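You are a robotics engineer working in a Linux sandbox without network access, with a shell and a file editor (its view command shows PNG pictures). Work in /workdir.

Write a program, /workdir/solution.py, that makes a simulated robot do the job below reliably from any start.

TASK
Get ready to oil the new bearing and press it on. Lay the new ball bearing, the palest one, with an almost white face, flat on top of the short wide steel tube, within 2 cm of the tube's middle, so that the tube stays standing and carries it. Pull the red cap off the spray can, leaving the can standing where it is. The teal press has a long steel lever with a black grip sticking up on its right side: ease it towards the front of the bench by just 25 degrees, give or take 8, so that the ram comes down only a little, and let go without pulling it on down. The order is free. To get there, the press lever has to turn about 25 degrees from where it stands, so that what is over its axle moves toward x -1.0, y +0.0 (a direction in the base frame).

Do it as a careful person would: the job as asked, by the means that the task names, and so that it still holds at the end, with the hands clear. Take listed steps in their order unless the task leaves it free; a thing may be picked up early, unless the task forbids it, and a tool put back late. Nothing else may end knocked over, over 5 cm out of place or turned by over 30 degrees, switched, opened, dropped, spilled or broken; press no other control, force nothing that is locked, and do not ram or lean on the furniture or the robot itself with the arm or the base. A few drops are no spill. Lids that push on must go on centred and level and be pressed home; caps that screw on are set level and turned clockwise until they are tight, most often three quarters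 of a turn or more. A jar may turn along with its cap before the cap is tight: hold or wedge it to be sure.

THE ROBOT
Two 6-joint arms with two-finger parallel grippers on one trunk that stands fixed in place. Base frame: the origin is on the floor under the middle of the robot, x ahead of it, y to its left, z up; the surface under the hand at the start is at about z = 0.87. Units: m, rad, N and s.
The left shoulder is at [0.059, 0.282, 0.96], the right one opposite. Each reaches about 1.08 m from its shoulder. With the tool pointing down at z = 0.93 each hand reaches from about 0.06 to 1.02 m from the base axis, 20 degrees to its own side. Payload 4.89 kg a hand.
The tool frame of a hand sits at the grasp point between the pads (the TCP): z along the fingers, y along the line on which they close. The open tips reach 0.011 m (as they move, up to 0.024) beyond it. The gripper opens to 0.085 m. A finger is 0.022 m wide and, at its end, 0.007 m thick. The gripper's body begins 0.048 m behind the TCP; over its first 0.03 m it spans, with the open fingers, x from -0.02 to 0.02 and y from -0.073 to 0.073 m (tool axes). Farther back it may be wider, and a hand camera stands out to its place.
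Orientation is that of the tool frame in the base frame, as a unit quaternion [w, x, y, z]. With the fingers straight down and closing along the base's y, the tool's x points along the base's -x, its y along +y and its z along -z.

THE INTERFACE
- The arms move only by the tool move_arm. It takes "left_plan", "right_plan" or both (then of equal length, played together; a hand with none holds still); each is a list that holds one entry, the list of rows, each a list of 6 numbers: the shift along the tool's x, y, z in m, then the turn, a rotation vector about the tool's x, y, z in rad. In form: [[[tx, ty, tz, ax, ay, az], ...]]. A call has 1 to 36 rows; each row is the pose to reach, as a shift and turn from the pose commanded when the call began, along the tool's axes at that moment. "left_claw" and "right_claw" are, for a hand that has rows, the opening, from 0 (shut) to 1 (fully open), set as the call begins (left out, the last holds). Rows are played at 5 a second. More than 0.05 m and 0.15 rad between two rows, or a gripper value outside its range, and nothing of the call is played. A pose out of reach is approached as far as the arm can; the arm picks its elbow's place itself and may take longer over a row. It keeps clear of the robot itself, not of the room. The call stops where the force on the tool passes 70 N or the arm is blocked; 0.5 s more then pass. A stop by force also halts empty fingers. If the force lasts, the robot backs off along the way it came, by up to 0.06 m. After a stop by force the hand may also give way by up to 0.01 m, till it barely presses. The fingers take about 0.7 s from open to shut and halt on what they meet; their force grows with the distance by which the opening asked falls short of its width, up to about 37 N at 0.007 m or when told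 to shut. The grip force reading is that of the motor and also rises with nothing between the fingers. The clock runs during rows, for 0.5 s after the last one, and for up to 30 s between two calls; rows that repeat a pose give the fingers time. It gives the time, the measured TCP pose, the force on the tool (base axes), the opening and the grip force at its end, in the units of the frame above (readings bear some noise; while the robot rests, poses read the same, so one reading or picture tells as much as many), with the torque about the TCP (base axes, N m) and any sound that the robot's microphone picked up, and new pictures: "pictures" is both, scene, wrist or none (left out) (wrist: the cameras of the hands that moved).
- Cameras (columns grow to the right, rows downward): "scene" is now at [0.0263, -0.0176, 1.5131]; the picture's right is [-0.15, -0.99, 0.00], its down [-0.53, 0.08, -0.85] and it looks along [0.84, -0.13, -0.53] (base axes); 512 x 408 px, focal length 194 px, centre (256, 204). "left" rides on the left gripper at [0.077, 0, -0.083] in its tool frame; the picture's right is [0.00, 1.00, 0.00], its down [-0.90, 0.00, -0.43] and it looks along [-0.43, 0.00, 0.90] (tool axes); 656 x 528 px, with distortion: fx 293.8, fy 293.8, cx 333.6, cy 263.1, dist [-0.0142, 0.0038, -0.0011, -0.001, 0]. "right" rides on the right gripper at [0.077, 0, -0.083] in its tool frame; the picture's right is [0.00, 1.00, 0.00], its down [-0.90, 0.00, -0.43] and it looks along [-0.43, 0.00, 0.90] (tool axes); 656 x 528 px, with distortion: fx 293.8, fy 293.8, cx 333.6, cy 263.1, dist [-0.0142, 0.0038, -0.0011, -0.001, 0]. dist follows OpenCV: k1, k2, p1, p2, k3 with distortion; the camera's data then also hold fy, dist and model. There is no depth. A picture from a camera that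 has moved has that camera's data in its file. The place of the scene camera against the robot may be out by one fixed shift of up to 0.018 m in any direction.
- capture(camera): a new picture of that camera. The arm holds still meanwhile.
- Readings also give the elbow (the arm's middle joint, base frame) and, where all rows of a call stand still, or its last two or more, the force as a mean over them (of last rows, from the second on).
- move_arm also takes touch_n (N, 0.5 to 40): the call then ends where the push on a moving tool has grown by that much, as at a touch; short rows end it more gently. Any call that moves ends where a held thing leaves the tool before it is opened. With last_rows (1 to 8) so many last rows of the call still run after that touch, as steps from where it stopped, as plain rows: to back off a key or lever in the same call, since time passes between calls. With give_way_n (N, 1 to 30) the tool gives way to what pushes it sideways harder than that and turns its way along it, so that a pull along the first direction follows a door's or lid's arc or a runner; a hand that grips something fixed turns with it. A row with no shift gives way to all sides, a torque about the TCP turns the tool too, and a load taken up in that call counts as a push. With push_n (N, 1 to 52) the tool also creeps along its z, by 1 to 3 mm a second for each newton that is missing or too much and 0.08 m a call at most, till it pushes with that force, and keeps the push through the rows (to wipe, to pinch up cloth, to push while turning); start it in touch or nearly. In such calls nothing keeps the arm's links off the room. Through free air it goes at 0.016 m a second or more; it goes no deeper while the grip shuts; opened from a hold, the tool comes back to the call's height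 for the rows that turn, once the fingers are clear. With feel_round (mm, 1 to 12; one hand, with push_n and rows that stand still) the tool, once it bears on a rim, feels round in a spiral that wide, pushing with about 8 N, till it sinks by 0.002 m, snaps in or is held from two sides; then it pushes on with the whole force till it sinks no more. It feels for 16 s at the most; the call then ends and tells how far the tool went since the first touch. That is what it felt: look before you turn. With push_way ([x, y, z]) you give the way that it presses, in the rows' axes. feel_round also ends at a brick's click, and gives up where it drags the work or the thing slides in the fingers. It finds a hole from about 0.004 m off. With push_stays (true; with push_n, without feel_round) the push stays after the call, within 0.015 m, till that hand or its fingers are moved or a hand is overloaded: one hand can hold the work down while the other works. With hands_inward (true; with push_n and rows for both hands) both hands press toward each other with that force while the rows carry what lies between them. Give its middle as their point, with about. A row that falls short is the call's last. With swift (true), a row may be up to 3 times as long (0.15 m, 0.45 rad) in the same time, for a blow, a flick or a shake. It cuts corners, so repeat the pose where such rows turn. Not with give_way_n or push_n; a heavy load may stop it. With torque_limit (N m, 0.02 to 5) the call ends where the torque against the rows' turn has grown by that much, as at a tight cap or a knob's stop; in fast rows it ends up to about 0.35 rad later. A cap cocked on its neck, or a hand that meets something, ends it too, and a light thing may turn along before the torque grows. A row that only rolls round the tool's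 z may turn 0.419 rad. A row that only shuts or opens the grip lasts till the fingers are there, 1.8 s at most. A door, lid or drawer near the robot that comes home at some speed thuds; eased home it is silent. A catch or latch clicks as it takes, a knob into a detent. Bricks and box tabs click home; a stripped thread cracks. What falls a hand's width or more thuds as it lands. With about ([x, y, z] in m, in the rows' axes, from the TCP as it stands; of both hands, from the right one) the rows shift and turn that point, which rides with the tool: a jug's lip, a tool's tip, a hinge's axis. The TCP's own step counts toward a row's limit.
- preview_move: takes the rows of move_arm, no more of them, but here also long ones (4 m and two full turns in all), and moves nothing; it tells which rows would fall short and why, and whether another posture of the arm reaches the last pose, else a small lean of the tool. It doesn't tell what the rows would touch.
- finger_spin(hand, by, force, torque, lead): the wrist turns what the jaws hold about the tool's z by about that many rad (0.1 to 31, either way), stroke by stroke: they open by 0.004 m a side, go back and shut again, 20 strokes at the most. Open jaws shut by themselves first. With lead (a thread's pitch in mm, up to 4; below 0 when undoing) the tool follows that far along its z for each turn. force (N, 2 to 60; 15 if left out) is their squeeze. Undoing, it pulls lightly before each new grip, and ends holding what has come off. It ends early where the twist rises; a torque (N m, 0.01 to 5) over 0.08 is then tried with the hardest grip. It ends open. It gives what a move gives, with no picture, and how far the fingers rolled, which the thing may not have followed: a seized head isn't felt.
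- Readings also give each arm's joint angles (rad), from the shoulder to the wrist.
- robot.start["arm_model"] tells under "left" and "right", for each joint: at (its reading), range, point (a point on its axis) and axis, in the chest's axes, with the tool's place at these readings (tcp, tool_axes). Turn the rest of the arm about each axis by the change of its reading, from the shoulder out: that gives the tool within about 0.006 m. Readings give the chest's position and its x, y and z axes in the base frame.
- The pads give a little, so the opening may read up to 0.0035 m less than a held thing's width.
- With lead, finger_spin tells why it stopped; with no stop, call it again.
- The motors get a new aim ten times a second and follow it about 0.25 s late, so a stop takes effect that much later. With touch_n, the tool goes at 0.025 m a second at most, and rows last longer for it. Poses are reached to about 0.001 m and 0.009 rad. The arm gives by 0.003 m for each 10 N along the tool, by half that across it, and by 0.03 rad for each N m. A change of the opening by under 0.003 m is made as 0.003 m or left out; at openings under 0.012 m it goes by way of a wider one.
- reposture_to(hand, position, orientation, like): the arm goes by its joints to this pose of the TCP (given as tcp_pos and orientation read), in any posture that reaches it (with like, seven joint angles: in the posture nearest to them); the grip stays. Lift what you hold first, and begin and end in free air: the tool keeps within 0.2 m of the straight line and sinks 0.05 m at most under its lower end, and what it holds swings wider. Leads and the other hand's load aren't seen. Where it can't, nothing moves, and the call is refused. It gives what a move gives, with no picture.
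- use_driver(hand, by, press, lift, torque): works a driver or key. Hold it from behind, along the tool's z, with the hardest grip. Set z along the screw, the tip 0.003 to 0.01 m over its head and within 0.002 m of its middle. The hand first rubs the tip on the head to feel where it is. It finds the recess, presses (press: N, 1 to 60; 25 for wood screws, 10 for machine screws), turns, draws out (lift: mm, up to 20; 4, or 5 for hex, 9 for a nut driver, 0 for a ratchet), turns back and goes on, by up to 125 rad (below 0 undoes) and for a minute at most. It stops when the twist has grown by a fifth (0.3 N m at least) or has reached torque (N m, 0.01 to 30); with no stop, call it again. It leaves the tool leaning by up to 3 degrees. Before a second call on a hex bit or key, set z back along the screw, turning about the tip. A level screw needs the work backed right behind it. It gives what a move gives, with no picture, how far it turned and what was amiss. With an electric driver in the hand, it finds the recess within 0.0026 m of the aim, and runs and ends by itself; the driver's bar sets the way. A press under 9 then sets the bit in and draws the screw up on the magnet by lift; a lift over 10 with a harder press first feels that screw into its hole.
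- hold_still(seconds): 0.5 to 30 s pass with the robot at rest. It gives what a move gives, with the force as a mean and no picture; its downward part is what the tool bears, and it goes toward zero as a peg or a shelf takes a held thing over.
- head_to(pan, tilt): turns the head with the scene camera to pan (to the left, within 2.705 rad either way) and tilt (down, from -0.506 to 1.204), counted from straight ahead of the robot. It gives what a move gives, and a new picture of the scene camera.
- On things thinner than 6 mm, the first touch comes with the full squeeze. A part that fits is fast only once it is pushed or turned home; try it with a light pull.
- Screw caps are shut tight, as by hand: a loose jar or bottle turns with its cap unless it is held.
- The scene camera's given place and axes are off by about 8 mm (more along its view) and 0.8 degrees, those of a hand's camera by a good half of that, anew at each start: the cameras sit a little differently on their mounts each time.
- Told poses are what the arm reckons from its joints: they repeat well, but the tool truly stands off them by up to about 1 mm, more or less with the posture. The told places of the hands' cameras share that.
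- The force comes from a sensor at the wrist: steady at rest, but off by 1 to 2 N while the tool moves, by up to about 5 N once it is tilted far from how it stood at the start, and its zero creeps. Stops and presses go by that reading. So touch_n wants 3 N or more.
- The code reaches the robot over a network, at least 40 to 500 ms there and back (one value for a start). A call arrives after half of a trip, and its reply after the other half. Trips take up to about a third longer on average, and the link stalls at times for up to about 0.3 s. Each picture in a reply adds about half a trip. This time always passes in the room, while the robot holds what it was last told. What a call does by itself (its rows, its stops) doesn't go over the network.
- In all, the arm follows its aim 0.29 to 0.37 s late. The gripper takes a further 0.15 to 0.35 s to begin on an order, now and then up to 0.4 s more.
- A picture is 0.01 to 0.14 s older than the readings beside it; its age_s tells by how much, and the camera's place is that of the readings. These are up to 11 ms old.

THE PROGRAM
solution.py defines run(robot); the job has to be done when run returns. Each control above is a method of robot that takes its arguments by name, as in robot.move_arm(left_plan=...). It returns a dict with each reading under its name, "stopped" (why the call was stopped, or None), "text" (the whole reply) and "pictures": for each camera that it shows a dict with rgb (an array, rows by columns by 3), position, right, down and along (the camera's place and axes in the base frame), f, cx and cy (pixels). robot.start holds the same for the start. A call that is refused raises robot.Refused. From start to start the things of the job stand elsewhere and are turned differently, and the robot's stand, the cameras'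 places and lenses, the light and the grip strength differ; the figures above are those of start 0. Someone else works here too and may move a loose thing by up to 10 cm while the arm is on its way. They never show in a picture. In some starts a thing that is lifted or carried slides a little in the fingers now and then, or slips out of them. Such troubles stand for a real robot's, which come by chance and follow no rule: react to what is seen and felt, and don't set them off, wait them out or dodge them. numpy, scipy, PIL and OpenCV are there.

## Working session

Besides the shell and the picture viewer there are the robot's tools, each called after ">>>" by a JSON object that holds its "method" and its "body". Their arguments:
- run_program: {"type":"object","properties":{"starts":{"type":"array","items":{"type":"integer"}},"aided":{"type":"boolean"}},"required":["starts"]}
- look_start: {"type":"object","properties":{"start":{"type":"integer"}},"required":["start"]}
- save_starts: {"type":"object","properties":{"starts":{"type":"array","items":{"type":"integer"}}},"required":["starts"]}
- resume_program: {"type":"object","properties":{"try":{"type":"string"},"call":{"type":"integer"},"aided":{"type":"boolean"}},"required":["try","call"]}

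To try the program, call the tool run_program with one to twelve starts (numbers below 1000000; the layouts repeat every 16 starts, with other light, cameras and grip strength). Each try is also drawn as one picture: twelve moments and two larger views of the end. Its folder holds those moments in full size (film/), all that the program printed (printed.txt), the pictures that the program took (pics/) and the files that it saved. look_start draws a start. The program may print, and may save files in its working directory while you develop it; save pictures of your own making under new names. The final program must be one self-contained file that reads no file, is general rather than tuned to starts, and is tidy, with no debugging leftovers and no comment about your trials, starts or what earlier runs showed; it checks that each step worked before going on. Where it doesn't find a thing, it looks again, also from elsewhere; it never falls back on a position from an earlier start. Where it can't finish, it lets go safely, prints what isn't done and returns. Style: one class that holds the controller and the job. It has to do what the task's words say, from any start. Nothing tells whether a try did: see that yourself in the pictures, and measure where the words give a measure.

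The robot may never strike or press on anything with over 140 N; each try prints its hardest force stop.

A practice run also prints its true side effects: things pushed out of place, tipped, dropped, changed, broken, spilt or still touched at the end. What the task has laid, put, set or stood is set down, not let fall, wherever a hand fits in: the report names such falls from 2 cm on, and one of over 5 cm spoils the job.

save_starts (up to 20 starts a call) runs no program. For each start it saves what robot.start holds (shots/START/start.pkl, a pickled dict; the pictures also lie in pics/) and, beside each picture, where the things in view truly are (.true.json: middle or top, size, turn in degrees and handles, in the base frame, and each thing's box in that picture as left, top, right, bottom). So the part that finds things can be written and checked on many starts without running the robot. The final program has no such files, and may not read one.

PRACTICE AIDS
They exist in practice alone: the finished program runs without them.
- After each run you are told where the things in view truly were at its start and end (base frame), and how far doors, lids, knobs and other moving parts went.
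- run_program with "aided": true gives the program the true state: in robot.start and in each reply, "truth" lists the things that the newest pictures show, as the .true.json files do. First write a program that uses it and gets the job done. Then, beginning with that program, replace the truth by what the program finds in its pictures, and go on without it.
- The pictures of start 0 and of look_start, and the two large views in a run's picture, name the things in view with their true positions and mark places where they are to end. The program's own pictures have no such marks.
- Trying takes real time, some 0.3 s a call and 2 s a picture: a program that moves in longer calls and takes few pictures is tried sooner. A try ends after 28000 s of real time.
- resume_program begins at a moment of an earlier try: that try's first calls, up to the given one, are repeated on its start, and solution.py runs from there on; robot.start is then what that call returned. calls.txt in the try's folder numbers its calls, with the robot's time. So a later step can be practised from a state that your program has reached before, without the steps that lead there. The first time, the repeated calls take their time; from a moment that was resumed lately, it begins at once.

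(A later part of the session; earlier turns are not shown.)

View /workdir/dev/a.png

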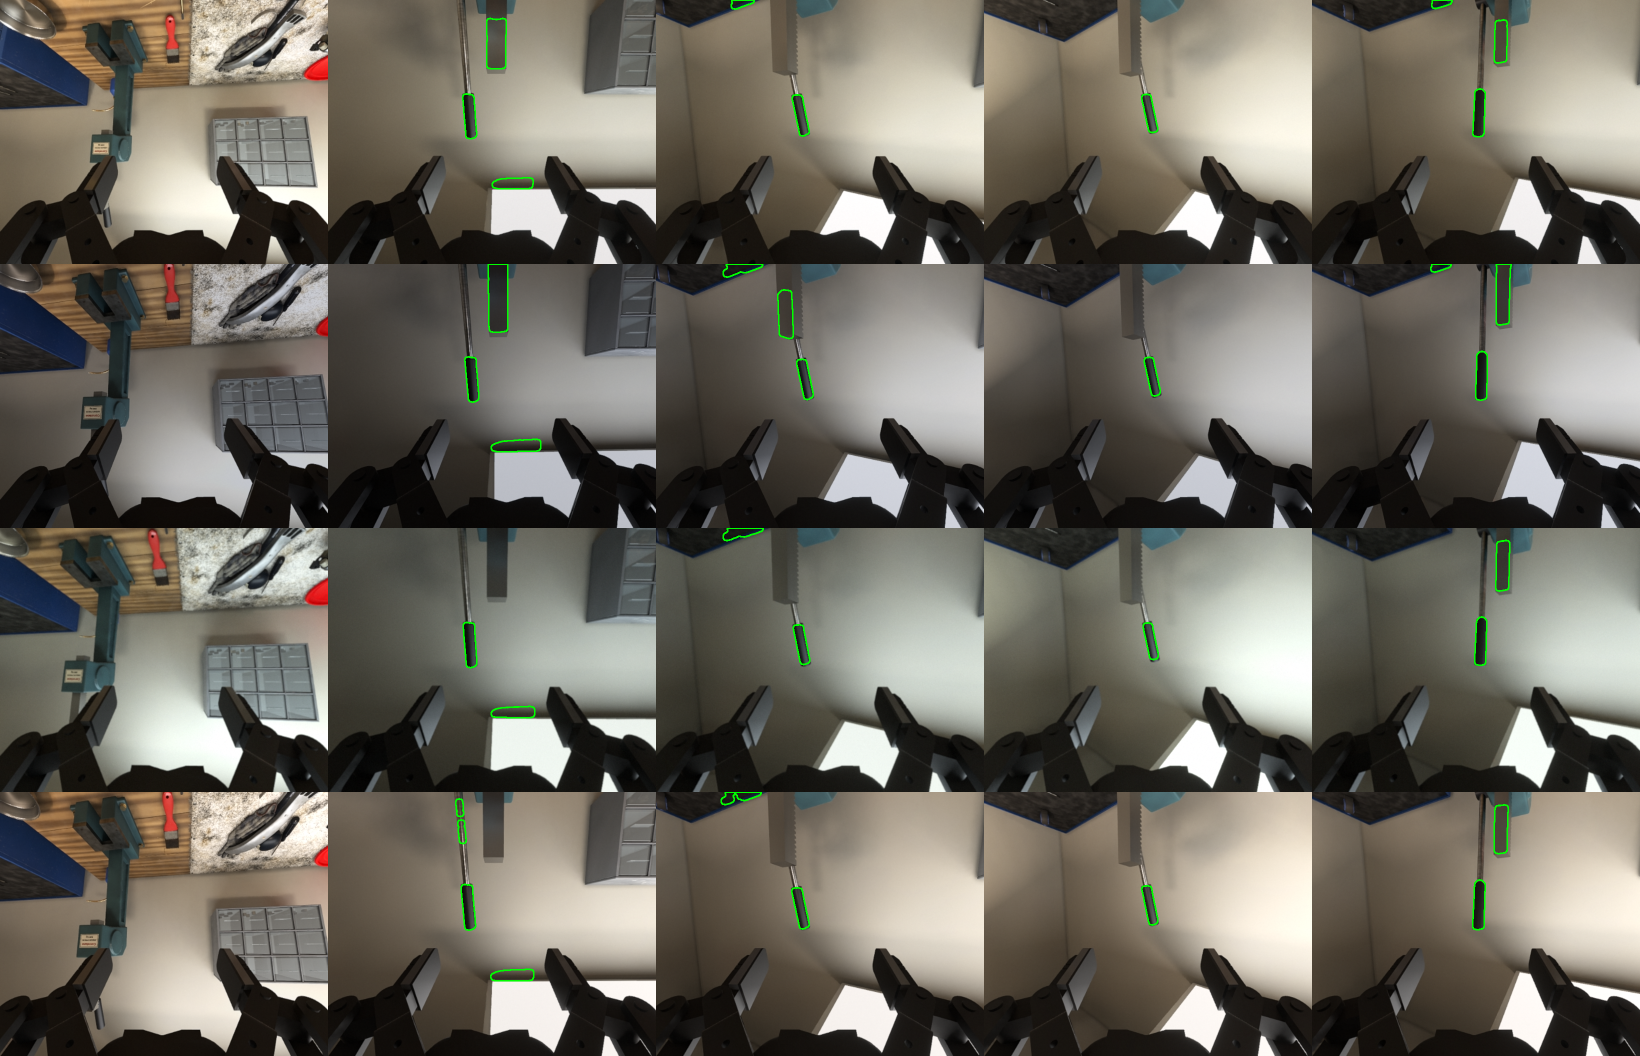

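```bash
cd /workdir; ls; ls src dev; wc -l src/*.py; cat dev/build.sh; cat src/00_head.py src/10_arms.py
```

```text
dev
pics
runs
shots
solution.py
src
start0
dev:
a.png
b.png
base.py
build.sh
c.png
cal.pkl
cal0.py
dbg.py
e1.py
e2.py
e3.py
ed.py
hand.pkl
k2.py
kin.py
maps.py
margins.py
mont.py
nozzle.pkl
off.py
sc0.png
sc1.png
summ.py
t1.py
t2.py
t3.py
t4.py
t5.py
t6.py
t7.py
u1.py
u2.py
u3.py
u4.py
u5.py
u6.py
u7.py
u8.py
u9.py
v1.py
v2.py
v3.py
vis0.py
w1.py
w2.py
w3.py
w4.py
w5.py
w6.py
w7.py
x1.py
x2.py
x3.py

src:
00_head.py
10_arms.py
20_cams.py
30_rings.py
35_press.py
37_room.py
50_job.py
   72 src/00_head.py
  144 src/10_arms.py
  158 src/20_cams.py
   97 src/30_rings.py
   67 src/35_press.py
   72 src/37_room.py
  334 src/50_job.py
  944 total
#!/bin/bash
cd /workdir
if [ "$1" = final ]; then cat src/*.py > solution.py; else cat src/*.py dev/dbg.py > solution.py; fi
python -m pyflakes solution.py 2>/dev/null; python -c "import ast;ast.parse(open('solution.py').read())"; wc -l solution.py
"""Pulls the cap off the spray can, eases the press lever and lays the new bearing on the wide tube.

A pose of a hand is written as a spot: x, y, z of the TCP, then yaw and tilt in degrees. At tilt 0 the
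fingers point straight down; tilt tips them toward the direction yaw, with the camera behind and below them.
"""
from functools import partial
from types import SimpleNamespace

import cv2
import numpy as np
from scipy.optimize import least_squares
from scipy.sparse.csgraph import dijkstra
from scipy.spatial import KDTree
from scipy.spatial.transform import Rotation

HANDS = ("left", "right")
UP = np.array([0.0, 0.0, 1.0])
ATTEMPTS = 5

# The hand, in its tool frame (m).
FULL_GAP = 0.085
CAMERA = np.array([0.077, 0.0, -0.083])
SIGHT = np.array([-0.33, 0.0, 0.944])  # a line of sight that passes well clear of the fingers
HAND_BALLS = (  # x, y, z and radius of balls that cover the hand behind its fingers
    (0, 0.054, -0.048, 0.025), (0, -0.054, -0.048, 0.025), (0, 0.054, -0.078, 0.025), (0, -0.054, -0.078, 0.025),
    (0, 0.018, -0.072, 0.028), (0, -0.018, -0.072, 0.028), (0.082, 0, -0.1, 0.025), (0.05, 0, -0.1, 0.02),
    (-0.04, 0, -0.1, 0.023), (0, 0, -0.125, 0.042), (0, 0, -0.17, 0.042), (0, 0, -0.22, 0.042), (0, 0, -0.27, 0.042))
LEFT_SHOULDER = (0.059, 0.282)
YAWS, WRIST_TURN = range(-165, 166, 15), 155  # the yaws to choose from, and how far a wrist may turn from its arm
PICK_GAP, PICK_REACH = 0.055, 0.021  # opening for the bearing, and how far the tips then reach past the TCP
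HOLD_DEPTH = 0.0135  # how far past the TCP the top of the held bearing lies

# Where the hands wait and begin to look, and the slants (yaw, tilt) from which they look at a place.
PARKED = {"left": (0.42, 0.5, 1.22, 0, 0), "right": (0.42, -0.52, 1.22, 0, 0)}
AREA = {"left": (0.62, 0.36), "right": (0.52, -0.04)}
FRONT = (0.48, 0.0)  # the middle of the open front part of the bench
SLANTS = ((55, 8), (0, -22), (-55, 8))
OVERHEAD = 0.25  # height of the TCP over the bench at which the hand clears all loose things

# Sizes of the parts (m).
CLOTH = 0.007
BEARING_RADIUS, BEARING_HEIGHT = 0.0175, 0.011
TUBE_RADIUS, TUBE_HEIGHT = 0.017, 0.04
CAN_RADIUS, CAN_HEIGHT, CAP_HEIGHT, NOZZLE_HEIGHT = 0.033, 0.176, 0.046, 0.163
GRIP_RADIUS, GRIP_LENGTH, GRIP_HEIGHT, LEVER_LENGTH = 0.013, 0.11, 0.63, 0.255
LEVER_TURN = np.radians(25)

# Round things seen from above: their shade at some radii (mm) in one layer of the picture, the
# height of a side wall that looks like the top (m), and the least score that counts as a find.
BEARING = SimpleNamespace(name="bearing", layer="blue", radii=(6.5, 8.5, 10, 11, 14, 15, 16.3, 17.5, 19),
                          shades=(0.3, 1, 0.75, 0.9, 0.9, 0.63, 0.88, 0.58, 0.45), wall=0, least=0.63)
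TUBE = SimpleNamespace(name="tube", layer="blue", radii=(12.7, 14.5, 16.2, 17.8, 21),
                       shades=(0, 1, 1, 0.6, 0.6), wall=0, least=0.7)
CAP = SimpleNamespace(name="cap", layer="red", radii=(30, 35, 43), shades=(1, 0, 0), wall=CAP_HEIGHT, least=0.7)


class BenchJob:
    """The controller of both arms and their cameras, and the three steps of the job."""

    def __init__(self, robot):
        self.robot = robot
        self.reading = robot.start
        self.carrying = dict.fromkeys(HANDS, False)
        self.mount = {hand: np.zeros(6) for hand in HANDS}  # shift and turn of each camera from its told place
        self.views = {hand: [self.view(hand, robot.start["pictures"][hand])] for hand in HANDS}
        self.bench = 0.87
        self.can = self.tube = self.loose_cap = None  # the middles of their tops, as last seen
        self.cap_pulled = False
        self.axle = self.lever_goal = self.grip = None
        self.bearing_lead = np.array(AREA["left"])  # where the new bearing is to be looked for
        self.old_bearings = []

    # ------------------------------------------------------------------ arms

    def pose(self, hand):
        w, x, y, z = self.reading[hand + "_orientation"]
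        return np.array(self.reading[hand + "_tcp_pos"]), Rotation.from_quat([x, y, z, w]).as_matrix()

    def place(self, hand):
        """The spot at which a hand is."""
        position, axes = self.pose(hand)
        yaw = np.arctan2(-axes[0, 1], axes[1, 1])
        tilt = np.arctan2(axes[:2, 2] @ (np.cos(yaw), np.sin(yaw)), -axes[2, 2])
        return np.r_[position, np.degrees([yaw, tilt])]

    def gap(self, hand):
        return self.reading[hand + "_finger_gap"]

    def force(self, hand):
        return np.array(self.reading[hand + "_ft_force"])

    @staticmethod
    def axes(spots):
        """The tool's axes, as columns, at one or many spots."""
        yaw, tilt = np.moveaxis(np.radians(np.asarray(spots)[..., -2:]), -1, 0)
        side = np.stack([-np.sin(yaw), np.cos(yaw), 0 * yaw], -1)
        along = np.stack([np.cos(yaw) * np.sin(tilt), np.sin(yaw) * np.sin(tilt), -np.cos(tilt)], -1)
        return np.stack([np.cross(side, along), side, along], -1)

    @staticmethod
    def shifted(spot, shift):
        return spot + np.r_[shift, 0, 0]

    def aimed(self, target, yaw, tilt, distance):
        """The spot from which a hand's camera sees a target at that distance."""
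        return np.r_[target - self.axes((yaw, tilt)) @ (CAMERA + distance * SIGHT), yaw, tilt]

    @staticmethod
    def path(corners, step):
        """Spots along straight lines from the first corner through the others, one for each row."""
        spots = []
        for start, end in zip(corners, corners[1:]):
            change = np.subtract(end, start)
            rows = int(max(np.linalg.norm(change[:3]) / step, np.hypot(*change[3:]) / 7)) + 1
            spots.extend(start + change * row / rows for row in range(1, rows + 1))
        return np.array(spots)

    @staticmethod
    def evened(corners, step):
        """Spots at even distances of at most a step along a winding way, without its first."""
        run = np.r_[0, np.linalg.norm(np.diff(corners, axis=0)[:, :3], axis=1).cumsum()]
        ticks = np.linspace(0, run[-1], int(run[-1] / step) + 2)[1:]
        return np.transpose([np.interp(ticks, run, values) for values in np.transpose(corners)])

    def move(self, ways, step=0.04, settle=2, slack=0.015, **options):
        """Takes hands through lists of spots. True if a touch that was asked for ended the move."""
        paths = {hand: self.path([self.place(hand), *spots], step) for hand, spots in ways.items()}
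        count = max(map(len, paths.values())) + settle
        for first in range(0, count, 36):
            plans = {}
            for hand, path in paths.items():
                position, axes = self.pose(hand)
                spots = path[np.minimum(np.arange(first, min(first + 36, count)), len(path) - 1)]
                turns = Rotation.from_matrix(axes.T @ self.axes(spots)).as_rotvec()
                plans[hand + "_plan"] = [np.c_[(spots[:, :3] - position) @ axes, turns].tolist()]
            self.reading = self.robot.move_arm(**plans, **options)
            stopped = self.reading["stopped"] or ""
            for hand in paths:
                if self.carrying[hand] and ("left the tool" in stopped or self.gap(hand) < 0.004):
                    self.carrying[hand] = False
                    raise RuntimeError(f"what the {hand} hand carried has slipped out")
            if stopped and "touch_n" in options:
                return True
            if stopped:
                raise RuntimeError(f"the arm was stopped: {stopped}")
        for hand, path in paths.items():
            miss = self.place(hand) - path[-1]
            if np.linalg.norm(miss[:3]) + 0.15 * np.radians(np.hypot(*miss[3:])) > slack:
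                raise RuntimeError(f"the {hand} hand does not get to {path[-1].round(2).tolist()}")
        return False

    def go(self, hand, *spots, **options):
        return self.move({hand: spots}, **options)

    def feel(self, hand, spot, newtons):
        """Goes slowly toward a spot; True if the hand touched something on the way."""
        return self.go(hand, spot, step=0.003, settle=0, touch_n=newtons)

    def fingers(self, hand, gap):
        """Opens or shuts a hand where it is."""
        self.reading = self.robot.move_arm(**{hand + "_plan": [[[0.0] * 6]], hand + "_claw": min(gap / FULL_GAP, 1.0)})

    def grasp(self, hand, width, name):
        self.fingers(hand, 0)
        if abs(self.gap(hand) - width) > 0.005:
            raise RuntimeError(f"the fingers missed the {name}: their gap is {self.gap(hand):.3f} m")

    def release(self, hand):
        self.carrying[hand] = False
        self.fingers(hand, self.gap(hand) + 0.019)

    def set_down(self, hand):
        """Lowers what a hand carries until it rests on something, and lets go."""
        spot = self.place(hand)
        spot[2] = self.bench + 0.012
        self.feel(hand, spot, 3)
        self.release(hand)

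    def withdraw(self, hand):
        """Lets go safely, backs out along the fingers, rises and parks the hand."""
        if self.carrying[hand]:
            self.set_down(hand)
        elif self.reading[hand + "_grip_force"] > 5 and self.gap(hand) > 0.004:
            self.release(hand)
        spot = self.place(hand)
        way = []
        if spot[2] < self.bench + OVERHEAD or spot[4] > 80:
            back = self.shifted(spot, -0.12 * self.axes(spot)[:, 2])
            way = [back, self.shifted(back, UP * max(self.bench + OVERHEAD + 0.03 - back[2], 0))]
        if np.abs(spot - PARKED[hand]).max() > 1 or np.linalg.norm(spot[:3] - PARKED[hand][:3]) > 0.02:
            self.go(hand, *way, PARKED[hand], settle=0)
        if self.gap(hand) < FULL_GAP - 0.003:
            self.fingers(hand, FULL_GAP)

    @staticmethod
    def overturned(spots):
        """Whether the left wrist would have to turn too far somewhere along a path."""
        heading = np.degrees(np.arctan2(spots[..., 1] - LEFT_SHOULDER[1], spots[..., 0] - LEFT_SHOULDER[0]))
        return (np.abs(spots[..., 3] - heading) > WRIST_TURN).any(-1)

    def balls(self, spots, gap, load=0.0):
        """Centres and radii of balls that cover a hand at some spots, with a load of that radius."""
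        tips = [(0, side * (gap / 2 + 0.006), z, 0.013) for side in (1, -1) for z in (0.011, -0.012)]
        balls = np.array([*HAND_BALLS, *tips, (0, 0, 0.01, load)])
        return spots[..., None, :3] + balls[:, :3] @ np.swapaxes(self.axes(spots), -1, -2), balls[:, 3]

    def clearance(self, spots, posts, gap, load=0.0):
        """The least distance of a hand along a path from upright posts (x, y, top, radius)."""
        centres, radii = self.balls(spots, gap, load)
        least = np.full(spots.shape[:-2], 1.0)
        for x, y, top, radius in posts:
            beside, above = np.hypot(centres[..., 0] - x, centres[..., 1] - y) - radius, centres[..., 2] - top
            distance = np.where(above > 0, np.hypot(np.maximum(beside, 0), above), beside) - radii
            least = np.minimum(least, distance.min((-2, -1)))
        return least
```

```bash
cd /workdir; cat src/20_cams.py src/30_rings.py
```

```text
    # ------------------------------------------------------------------ cameras

    def view(self, hand, picture):
        """A picture of a hand's camera with all that is needed to measure in it."""
        r, g, b = np.float32(picture["rgb"]).transpose(2, 0, 1)
        redness = np.minimum(r - 2 * g + b, r - g) / (r + g + b + 30)
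        return self.mounted(SimpleNamespace(
            hand=hand, tool=self.pose(hand), gap=self.gap(hand), rgb=np.float32(picture["rgb"]),
            layers={"blue": np.sqrt(b + 4), "red": 60 * np.clip(redness, 0.04, 0.16)},
            f=picture["f"], middle=np.array([picture["cx"], picture["cy"]]),
            dist=np.array(picture.get("dist", np.zeros(5)), float), told_at=np.array(picture["position"], float),
            told_axes=np.array([picture[axis] for axis in ("right", "down", "along")], float)))

    def look(self, hand):
        return self.view(hand, self.robot.capture(camera=hand)["pictures"][hand])

    def look_from(self, hand, spots):
        """Views from some spots, or from as near to them as the arm gets."""
        views = []
        for spot in spots:
            self.go(hand, spot, slack=np.inf)
            views.append(self.look(hand))
        return views

    def search(self, hand, centre, z):
        """Yields a growing set of views from several sides: of centre first, then of places round it."""
        self.views[hand] = []
        for shift in ((0, 0), (0.06, 0.14), (0.06, -0.14), (-0.12, 0.1), (-0.12, -0.1)):
            target = np.r_[np.clip(np.add(centre[:2], shift), (0.3, -0.2), (0.7, 0.55)), z]
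            self.views[hand] += self.look_from(hand, [self.aimed(target, *slant, 0.36) for slant in SLANTS])
            yield self.views[hand], target

    def mounted(self, view):
        """Sets the camera's true place in a view and marks the pixels that its own hand leaves free."""
        error = self.mount[view.hand]
        view.at = view.told_at + error[:3] @ view.told_axes
        view.axes = Rotation.from_rotvec(error[3:]).as_matrix() @ view.told_axes
        view.free = np.ones(view.rgb.shape[:2], np.uint8)
        pad = view.gap / 2
        slices = ((0.013, pad - 0.002, pad + 0.016, 0.026), (0.022, pad - 0.006, pad + 0.04, -0.03), (0.022, 0.01, 0.08, -0.07))
        for side in (1, -1):
            self.hide(view, [(a * x, side * y, z) for x, *ys, z in slices for y in ys for a in (1, -1)])
        self.hide(view, [(x, y, z) for x in (-0.024, 0.024) for y in (-0.05, 0.05) for z in (-0.046, -0.07)])
        return view

    def hide(self, view, corners):
        """Marks the pixels behind a solid with these corners (tool frame) as not free."""
        position, axes = view.tool
        outline = self.project(view, position + np.array(corners) @ axes.T)
        cv2.fillConvexPoly(view.free, cv2.convexHull(outline.astype(np.int32)), 0)

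    @staticmethod
    def project(view, points):
        """Pixels of points; those far outside the field of view land far outside the picture."""
        local = (points - view.at) @ view.axes.T
        depth = np.maximum(local[..., 2], 1e-4)
        x, y = np.clip(local[..., 0] / depth, -5, 5), np.clip(local[..., 1] / depth, -5, 5)
        k1, k2, p1, p2, _ = view.dist
        r2 = np.minimum(x * x + y * y, 4)
        gain = 1 + k1 * r2 + k2 * r2 * r2
        bent = np.stack([x * gain + 2 * p1 * x * y + p2 * (r2 + 2 * x * x),
                         y * gain + 2 * p2 * x * y + p1 * (r2 + 2 * y * y)], -1)
        return view.f * bent + view.middle

    @staticmethod
    def rays(view, pixels):
        plane = cv2.undistortPoints(((np.reshape(pixels, (-1, 1, 2)) - view.middle) / view.f), np.eye(3), view.dist)
        rays = np.c_[plane[:, 0], np.ones(len(plane))] @ view.axes
        return rays / np.linalg.norm(rays, axis=1, keepdims=True)

    @staticmethod
    def meet(origins, rays):
        """The point nearest to all rays, and its greatest distance from one of them."""
        across = [np.eye(3) - np.outer(ray, ray) / (ray @ ray) for ray in rays]
        point = np.linalg.lstsq(sum(across), sum(a @ o for a, o in zip(across, origins)), rcond=None)[0]
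        return point, max(np.linalg.norm(a @ (point - o)) for a, o in zip(across, origins))

    @staticmethod
    def grid(centre, half, z, step):
        ticks = np.arange(-round(half / step), round(half / step) + 1) * step
        return np.stack(np.broadcast_arrays(centre[0] + ticks[:, None], centre[1] + ticks[None, :], z), -1)

    def sample(self, view, points, image=None):
        """What a view (or an image made from it) shows at a 2-D array of points, and which of them it sees."""
        pixels = self.project(view, points).astype(np.float32)
        values = cv2.remap(np.float32(view.rgb if image is None else image), pixels, None, cv2.INTER_LINEAR)
        return values, cv2.remap(view.free, pixels, None, cv2.INTER_NEAREST) > 0

    @staticmethod
    def summit(scores, i, j):
        """The peak of a score map at cell i, j to a fraction of a cell."""
        def shift(before, here, after):
            return np.clip((after - before) / max(2 * (2 * here - before - after), 1e-9), -0.5, 0.5)
        if not (0 < i < len(scores) - 1 and 0 < j < scores.shape[1] - 1):
            return np.array([i, j], float)
        return np.array([i + shift(*scores[i - 1:i + 2, j]), j + shift(*scores[i, j - 1:j + 2])])

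    def shared_spots(self, views, centre):
        """Spots of the bench that two views both show: the views' numbers and the spot as each places it."""
        step, patch, reach = 0.0012, 10, 14
        points = self.grid(centre, 0.3, self.bench + CLOTH, step)
        plans = []
        for view in views:
            colour, seen = self.sample(view, points)
            grey = cv2.GaussianBlur(colour.mean(2), (0, 0), 1)
            grain = grey - cv2.GaussianBlur(grey, (0, 0), 8)
            grain /= np.sqrt(cv2.GaussianBlur(grain * grain, (0, 0), 12)) + 3
            inner = cv2.erode(np.uint8(seen), np.ones((25, 25), np.uint8))
            inner[:patch + reach] = inner[-patch - reach:] = inner[:, :patch + reach] = inner[:, -patch - reach:] = 0
            plans.append((grain, inner))
        spots = []
        for a, (grain, inner) in enumerate(plans):
            for b, (other, other_inner) in enumerate(plans[:a]):
                corners = cv2.goodFeaturesToTrack(grain, 300, 0.1, 10, mask=inner & other_inner, blockSize=9)
                for j, i in [] if corners is None else corners[:, 0].astype(int):
                    wide = patch + reach
                    scores = cv2.matchTemplate(other[i - wide:i + wide + 1, j - wide:j + wide + 1],
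                                               grain[i - patch:i + patch + 1, j - patch:j + patch + 1],
                                               cv2.TM_CCOEFF_NORMED)
                    _, best, _, (n, m) = cv2.minMaxLoc(scores)
                    shift = self.summit(scores, m, n) - reach
                    scores[max(m - 3, 0):m + 4, max(n - 3, 0):n + 4] = 0
                    if best > max(0.7, scores.max() + 0.15) and np.abs(shift).max() < reach:
                        spots.append((a, b, points[i, j], points[i, j] + step * np.r_[shift, 0]))
        return spots

    def calibrate(self, views, centre):
        """Finds how a hand's camera sits on its mount; gives the height of the cloth that it saw."""
        spots = self.shared_spots(views, centre)
        if len(spots) < 60:
            raise RuntimeError("too little of the bench is seen to set up the cameras")
        first, second, here, there = map(np.array, zip(*spots))
        told_at, told_axes = np.array([v.told_at for v in views]), np.array([v.told_axes for v in views])

        def in_camera(numbers, points):
            local = np.array([views[n].axes @ (point - views[n].at) for n, point in zip(numbers, points)])
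            return local / np.linalg.norm(local, axis=1, keepdims=True)
        local_a, local_b = in_camera(first, here), in_camera(second, there)

        def rays(error):
            at, axes = told_at + error[:3] @ told_axes, Rotation.from_rotvec(error[3:]).as_matrix() @ told_axes
            a, b = np.einsum("ni,nij->nj", local_a, axes[first]), np.einsum("ni,nij->nj", local_b, axes[second])
            return at[first], at[second] - at[first], a, b, np.cross(a, b)

        def misses(error):
            _, base, _, _, normal = rays(error)
            gaps = (base * normal).sum(1) / np.linalg.norm(normal, axis=1)
            return np.r_[gaps / 0.0004, error[:3] / 0.00125, error[3:] / 0.002]

        error = np.zeros(6)
        for loss in ("soft_l1", "cauchy"):
            error = least_squares(misses, error, loss=loss, x_scale=0.005).x
        self.mount[views[0].hand] = error
        for view in views:
            self.mounted(view)
        origin, base, a, b, normal = rays(error)
        return np.median(origin[:, 2] + a[:, 2] * (np.cross(base, b) * normal).sum(1) / (normal * normal).sum(1))

    # ------------------------------------------------------------------ finding round things

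    def ring_scores(self, view, points, pattern, wall=0):
        """How well a round pattern fits about each point of a level grid; NaN where it is hidden."""
        step = points[1, 0, 0] - points[0, 0, 0]
        lean = view.at - points.mean((0, 1))
        shrinks = lean[2] / (lean[2] + np.linspace(0, wall, 8))
        half = pattern.radii[-1] / 1000 + np.hypot(*lean[:2]) * (1 - shrinks[-1])
        offsets = self.grid((0, 0), half, 0, step)[..., :2]
        radius = 1000 * np.min([np.linalg.norm(offsets - lean[:2] * (1 - s), axis=2) / s for s in shrinks], 0)
        disc = np.float32(radius <= pattern.radii[-1])
        model = np.float32(np.interp(radius, pattern.radii, pattern.shades)) * disc
        shade, seen = self.sample(view, points, view.layers[pattern.layer])
        seen = np.float32(seen)

        def total(image, kernel):
            return cv2.filter2D(image, -1, kernel / disc.sum(), borderType=cv2.BORDER_CONSTANT)
        share = np.maximum(total(seen, disc), 1e-3)
        mean, model_mean = total(shade * seen, disc) / share, total(seen, model) / share
        spread = total(shade * shade * seen, disc) / share - mean ** 2
        model_spread = total(seen, model * model) / share - model_mean ** 2
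        joint = total(shade * seen, model) / share - mean * model_mean
        scores = joint / np.sqrt((np.maximum(spread, 0) + 0.2) * np.maximum(model_spread, 1e-3))
        return np.where(share > 0.75, scores, np.nan)

    def ring_near(self, view, guess, pattern, reach):
        """The best fit of a round pattern within reach of a guess and at its height: score and centre."""
        step = pattern.radii[-1] / 40000
        points = self.grid(guess, reach + pattern.radii[-1] / 1000 + pattern.wall + step, guess[2], step)
        scores = np.nan_to_num(self.ring_scores(view, points, pattern, pattern.wall), nan=-1)
        near = np.linalg.norm(points - guess, axis=2) <= reach
        cell = np.unravel_index(np.where(near, scores, -2).argmax(), scores.shape)
        return scores[cell], points[0, 0] + step * np.r_[self.summit(scores, *cell), 0]

    def circles_near(self, view, guess, radius, reach):
        """The point near a guess round which a level face's edges run best, whatever the light: score and point."""
        step = radius / 40
        points = self.grid(guess, reach + radius, guess[2], step)
        shade, seen = self.sample(view, points, view.layers["blue"])
        along_x, along_y = np.gradient(cv2.GaussianBlur(shade, (0, 0), 0.8))
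        strength, way = np.hypot(along_x, along_y) * seen, 2 * np.arctan2(along_y, along_x)
        offsets = self.grid((0, 0), radius, 0, step) @ (1, 1j, 0)
        face = (np.abs(offsets) > 0.4 * radius) & (np.abs(offsets) <= radius)

        def total(image, kernel):
            return cv2.matchTemplate(np.float32(image * strength), np.float32(kernel * face), cv2.TM_CCORR)
        outward = 2 * np.angle(offsets)
        scores = (total(np.cos(way), np.cos(outward)) + total(np.sin(way), np.sin(outward))) / (total(1, 1) + 1e-6)
        i, j = np.unravel_index(scores.argmax(), scores.shape)
        return scores[i, j], points[i + len(face) // 2, j + len(face) // 2]

    def rings(self, views, centre, half, z, pattern):
        """Round things with their tops near height z that two or more views agree on, the best first."""
        step = pattern.radii[-1] / 20000
        points = self.grid(centre, half, z, step)
        maps = [self.ring_scores(view, points, pattern) for view in views]
        slack = np.ones((7, 7), np.uint8)
        votes = np.sort([cv2.dilate(np.nan_to_num(scores), slack) for scores in maps], 0)[-3:].mean(0)
        votes = cv2.GaussianBlur(votes, (0, 0), 1.5)
        found = []
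        for _ in range(6):
            i, j = np.unravel_index(votes.argmax(), votes.shape)
            cv2.circle(votes, (int(j), int(i)), 25, -1, -1)
            fits = [(*self.ring_near(view, points[i, j], pattern, 7 * step), view.at) for view in views]
            fits = sorted((fit for fit in fits if fit[0] > pattern.least - 0.15), key=lambda fit: -fit[0])[:3]
            if len(fits) < 2:
                continue
            top, miss = self.meet([at for _, _, at in fits], [spot - at for _, spot, at in fits])
            score = np.mean([fit[0] for fit in fits[:2]])
            if score > pattern.least and miss < 3 * step and abs(top[2] - z) < 0.012:
                found.append(SimpleNamespace(top=top, score=score))
        return sorted(found, key=lambda ring: -ring.score)

    def confirm(self, view, pattern, guess, reach):
        """Where the top of a thing is now; it has to be within reach of where it was."""
        score, top = self.ring_near(view, guess, pattern, reach + 0.003)
        if score < pattern.least - 0.1 or np.linalg.norm(top - guess) > reach:
            raise RuntimeError(f"the {pattern.name} is no longer where it was")
        return top

    def redness(self, views, spot):
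        """The share of the views of a spot that show it red; NaN if none shows it."""
        samples = [self.sample(view, self.grid(spot, 0.008, spot[2], 0.002), view.layers["red"]) for view in views]
        votes = [np.median(values) > 6 for values, seen in samples if seen.all()]
        return np.mean(votes) if votes else np.nan

    def paleness(self, views, top):
        """The logarithm of the brightness of a bearing's face in each view; NaN where it is hidden."""
        turn = np.linspace(0, 2 * np.pi, 72, endpoint=False)
        face = np.linspace(0.0115, 0.014, 5)[:, None, None] * np.stack([np.cos(turn), np.sin(turn), 0 * turn], -1)
        shades = []
        for view in views:
            score, centre = self.ring_near(view, top, BEARING, 0.003)
            colour, seen = self.sample(view, centre + face)
            shades.append(np.log(colour.mean() + 1) if seen.all() and score > 0.35 else np.nan)
        return np.array(shades)
```

```bash
cd /workdir; cat src/35_press.py src/37_room.py
```

```text
    # ------------------------------------------------------------------ finding the press and its lever

    def teal_column(self, views):
        """Where on the bench a tall teal thing stands, or None."""
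        floor = self.grid((0.7, 0), 0.7, 0, 0.01)
        levels = self.bench + np.arange(0.02, 0.46, 0.02)
        teal, shown = np.zeros((2, len(levels), *floor.shape[:2]))
        for view in views:
            colour = cv2.GaussianBlur(view.rgb, (0, 0), 1)
            pale = colour[(colour.min(2) > 0.55 * colour.max(2)) & (colour.mean(2) > 60)]
            if len(pale):
                colour /= np.median(pale / pale.mean(1, keepdims=True), 0)
            r, g, b = colour.transpose(2, 0, 1)
            paint = (g - r > 0.15 * g + 2) & (np.abs(b - g) < 0.8 * (g - r))
            for level, z in enumerate(levels):
                value, seen = self.sample(view, floor + z * UP, paint)
                teal[level] += value * seen
                shown[level] += seen
        height = cv2.GaussianBlur((np.maximum(teal - 1, 0) / np.maximum(shown - 1, 1)).sum(0), (0, 0), 1.5) * 0.02
        if height.max() < 0.06:
            return None
        return floor[np.unravel_index(height.argmax(), height.shape)]

    def dark_bars(self, view, distance):
        """The outlines of dark bars that would be as thick and long as the grip at about that distance."""
        width = 2 * GRIP_RADIUS * view.f / distance

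        def shaped(image, operation, size):
            return cv2.morphologyEx(image, operation, cv2.getStructuringElement(cv2.MORPH_ELLIPSE, (int(size) | 1,) * 2))
        grey = cv2.GaussianBlur(view.rgb.mean(2), (0, 0), 0.7)
        dark = np.uint8(grey < 0.7 * shaped(grey, cv2.MORPH_CLOSE, 2.2 * width)) & view.free
        dark = shaped(shaped(dark, cv2.MORPH_CLOSE, 0.3 * width), cv2.MORPH_OPEN, 0.62 * width)
        bars = []
        for outline in cv2.findContours(dark, cv2.RETR_EXTERNAL, cv2.CHAIN_APPROX_NONE)[0]:
            thick, long = sorted(cv2.minAreaRect(outline)[1])
            if 0.6 * width < thick < 1.7 * width and 2.3 * thick < long < 5.5 * thick:
                bars.append(np.float64(outline[:, 0]))
        return bars

    def grip_in(self, views, guess):
        """The middle of the lever's grip and how far it leans back from upright (rad), or None."""
        sightings = []
        for view in views:
            bars = [self.rays(view, bar) for bar in self.dark_bars(view, np.linalg.norm(guess - view.at))]
            sightings.append([(view.at, rays) for rays in bars])
        best = None
        for pair in ((a, b) for n, some in enumerate(sightings) for a in some for more in sightings[:n] for b in more):
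            middle, miss = self.meet([at for at, _ in pair], [rays.mean(0) for _, rays in pair])
            if miss > 0.01 or np.linalg.norm(middle - guess) > 0.25:
                continue

            def off_outline(fit):
                axis = np.array([np.sin(fit[3]), 0, np.cos(fit[3])])
                gaps = []
                for at, rays in pair:
                    normal = np.cross(rays, axis)
                    size = np.linalg.norm(normal, axis=1)
                    beside = normal @ (at - fit[:3]) / size
                    along = (np.cross(fit[:3] - at, rays) * normal).sum(1) / size ** 2
                    gaps.append(np.maximum(np.abs(beside) - fit[4], np.abs(along) - fit[5]))
                return np.concatenate(gaps)
            fit = least_squares(off_outline, [*middle, 0.1, GRIP_RADIUS, GRIP_LENGTH / 2], loss="soft_l1", f_scale=0.0005).x
            wrong = abs(fit[4] / GRIP_RADIUS - 1) + abs(2 * fit[5] / GRIP_LENGTH - 1) + np.abs(off_outline(fit)).mean() / 0.003
            if wrong < 0.7 and (best is None or wrong < best[0]):
                best = wrong, fit[:3], fit[3]
        return best and best[1:]

    # ------------------------------------------------------------------ finding room on the bench

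    def chart(self, views, centre, half, leave_out=None):
        """A grid on the bench with masks of its bare wood, its flat cloth, both, and where nothing tall stands.

        A bearing at leave_out counts as gone.
        """
        points = self.grid(centre, half, self.bench + CLOTH, 0.0015)
        pairs, likeness = np.zeros((2, *points.shape[:2]))
        shown, woods, grains = [], [], []
        for view in views:
            colour, seen = self.sample(view, points)
            if self.can is not None:
                seen &= ~self.behind_can(view, points)
            shade = np.log(cv2.GaussianBlur(colour, (0, 0), 1.5) + 5)
            warm, yellow = shade[..., 0] - shade[..., 1], shade[..., 1] - shade[..., 2]
            wood = seen & (warm > 0.1) & (warm < 0.7) & (warm + yellow > 0.4)
            if wood.mean() > 0.02:
                wood = seen & (np.abs(warm - np.median(warm[wood])) < 0.1) & (np.abs(yellow - np.median(yellow[wood])) < 0.18)
            grey = np.log(colour.mean(2) + 20)
            grain = cv2.GaussianBlur(grey, (0, 0), 0.8) - cv2.GaussianBlur(grey, (0, 0), 2.5)
            grain *= seen / (np.sqrt(cv2.GaussianBlur(grain * grain, (0, 0), 1.5)) + 0.002)
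            for other in grains:
                likeness += grain * other
                pairs += grain * other != 0
            shown.append(seen)
            woods.append(wood)
            grains.append(grain)
        wood = np.equal(woods, shown).all(0) & np.any(shown, 0)
        flat = cv2.GaussianBlur(likeness, (0, 0), 3) > 0.35 * cv2.GaussianBlur(pairs, (0, 0), 3) + 0.01
        if leave_out is not None:
            flat |= np.linalg.norm((points - leave_out)[..., :2], axis=2) < BEARING_RADIUS + 0.01
        tall = self.overhung(points, views, np.array(woods) | (np.array(shown) & flat))
        return SimpleNamespace(points=points, wood=wood, cloth=flat & ~wood, bare=wood | flat, low=~tall)

    @staticmethod
    def overhung(points, views, bare):
        """The cells of a grid over which, at some height, no view looks through to a bare part of the bench."""
        step = points[1, 0, 0] - points[0, 0, 0]
        cells = np.zeros(points.shape[:2], bool)
        for height in np.arange(0.022, 0.08, 0.004):
            open_air = np.zeros_like(cells)
            for view, mask in zip(views, bare):
                x, y, z = view.at - points[0, 0]
                spread = z / (z - height)
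                onto_bench = np.c_[spread * np.eye(2), (1 - spread) * np.array([y, x]) / step]
                open_air |= cv2.warpAffine(np.uint8(mask), onto_bench, mask.shape, flags=cv2.WARP_INVERSE_MAP) > 0
            cells |= ~open_air
        return cells

    def behind_can(self, view, points):
        """Which points of the bench the can hides in a view."""
        hidden = np.zeros(points.shape[:2], bool)
        for height in np.linspace(0, CAN_HEIGHT, 10):
            crossing = points + (view.at - points) * height / (view.at[2] - self.bench)
            hidden |= np.linalg.norm(crossing[..., :2] - self.can[:2], axis=2) < CAN_RADIUS + 0.005
        return hidden

    @staticmethod
    def room(chart, bare):
        """A function that tells how far places (x, y) are from whatever is not bare in a chart."""
        points = chart.points
        step = points[1, 0, 0] - points[0, 0, 0]
        things = cv2.morphologyEx(np.uint8(~bare), cv2.MORPH_OPEN, np.ones((4, 4), np.uint8))
        things[[0, -1]] = things[:, [0, -1]] = 1
        distance = step * (cv2.distanceTransform(1 - things, cv2.DIST_L2, 5) - cv2.distanceTransform(things, cv2.DIST_L2, 5))

        def at(places):
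            cells = np.clip(np.rint((places[..., :2] - points[0, 0, :2]) / step).astype(int), 0, len(points) - 1)
            return distance[cells[..., 0], cells[..., 1]]
        return at
```

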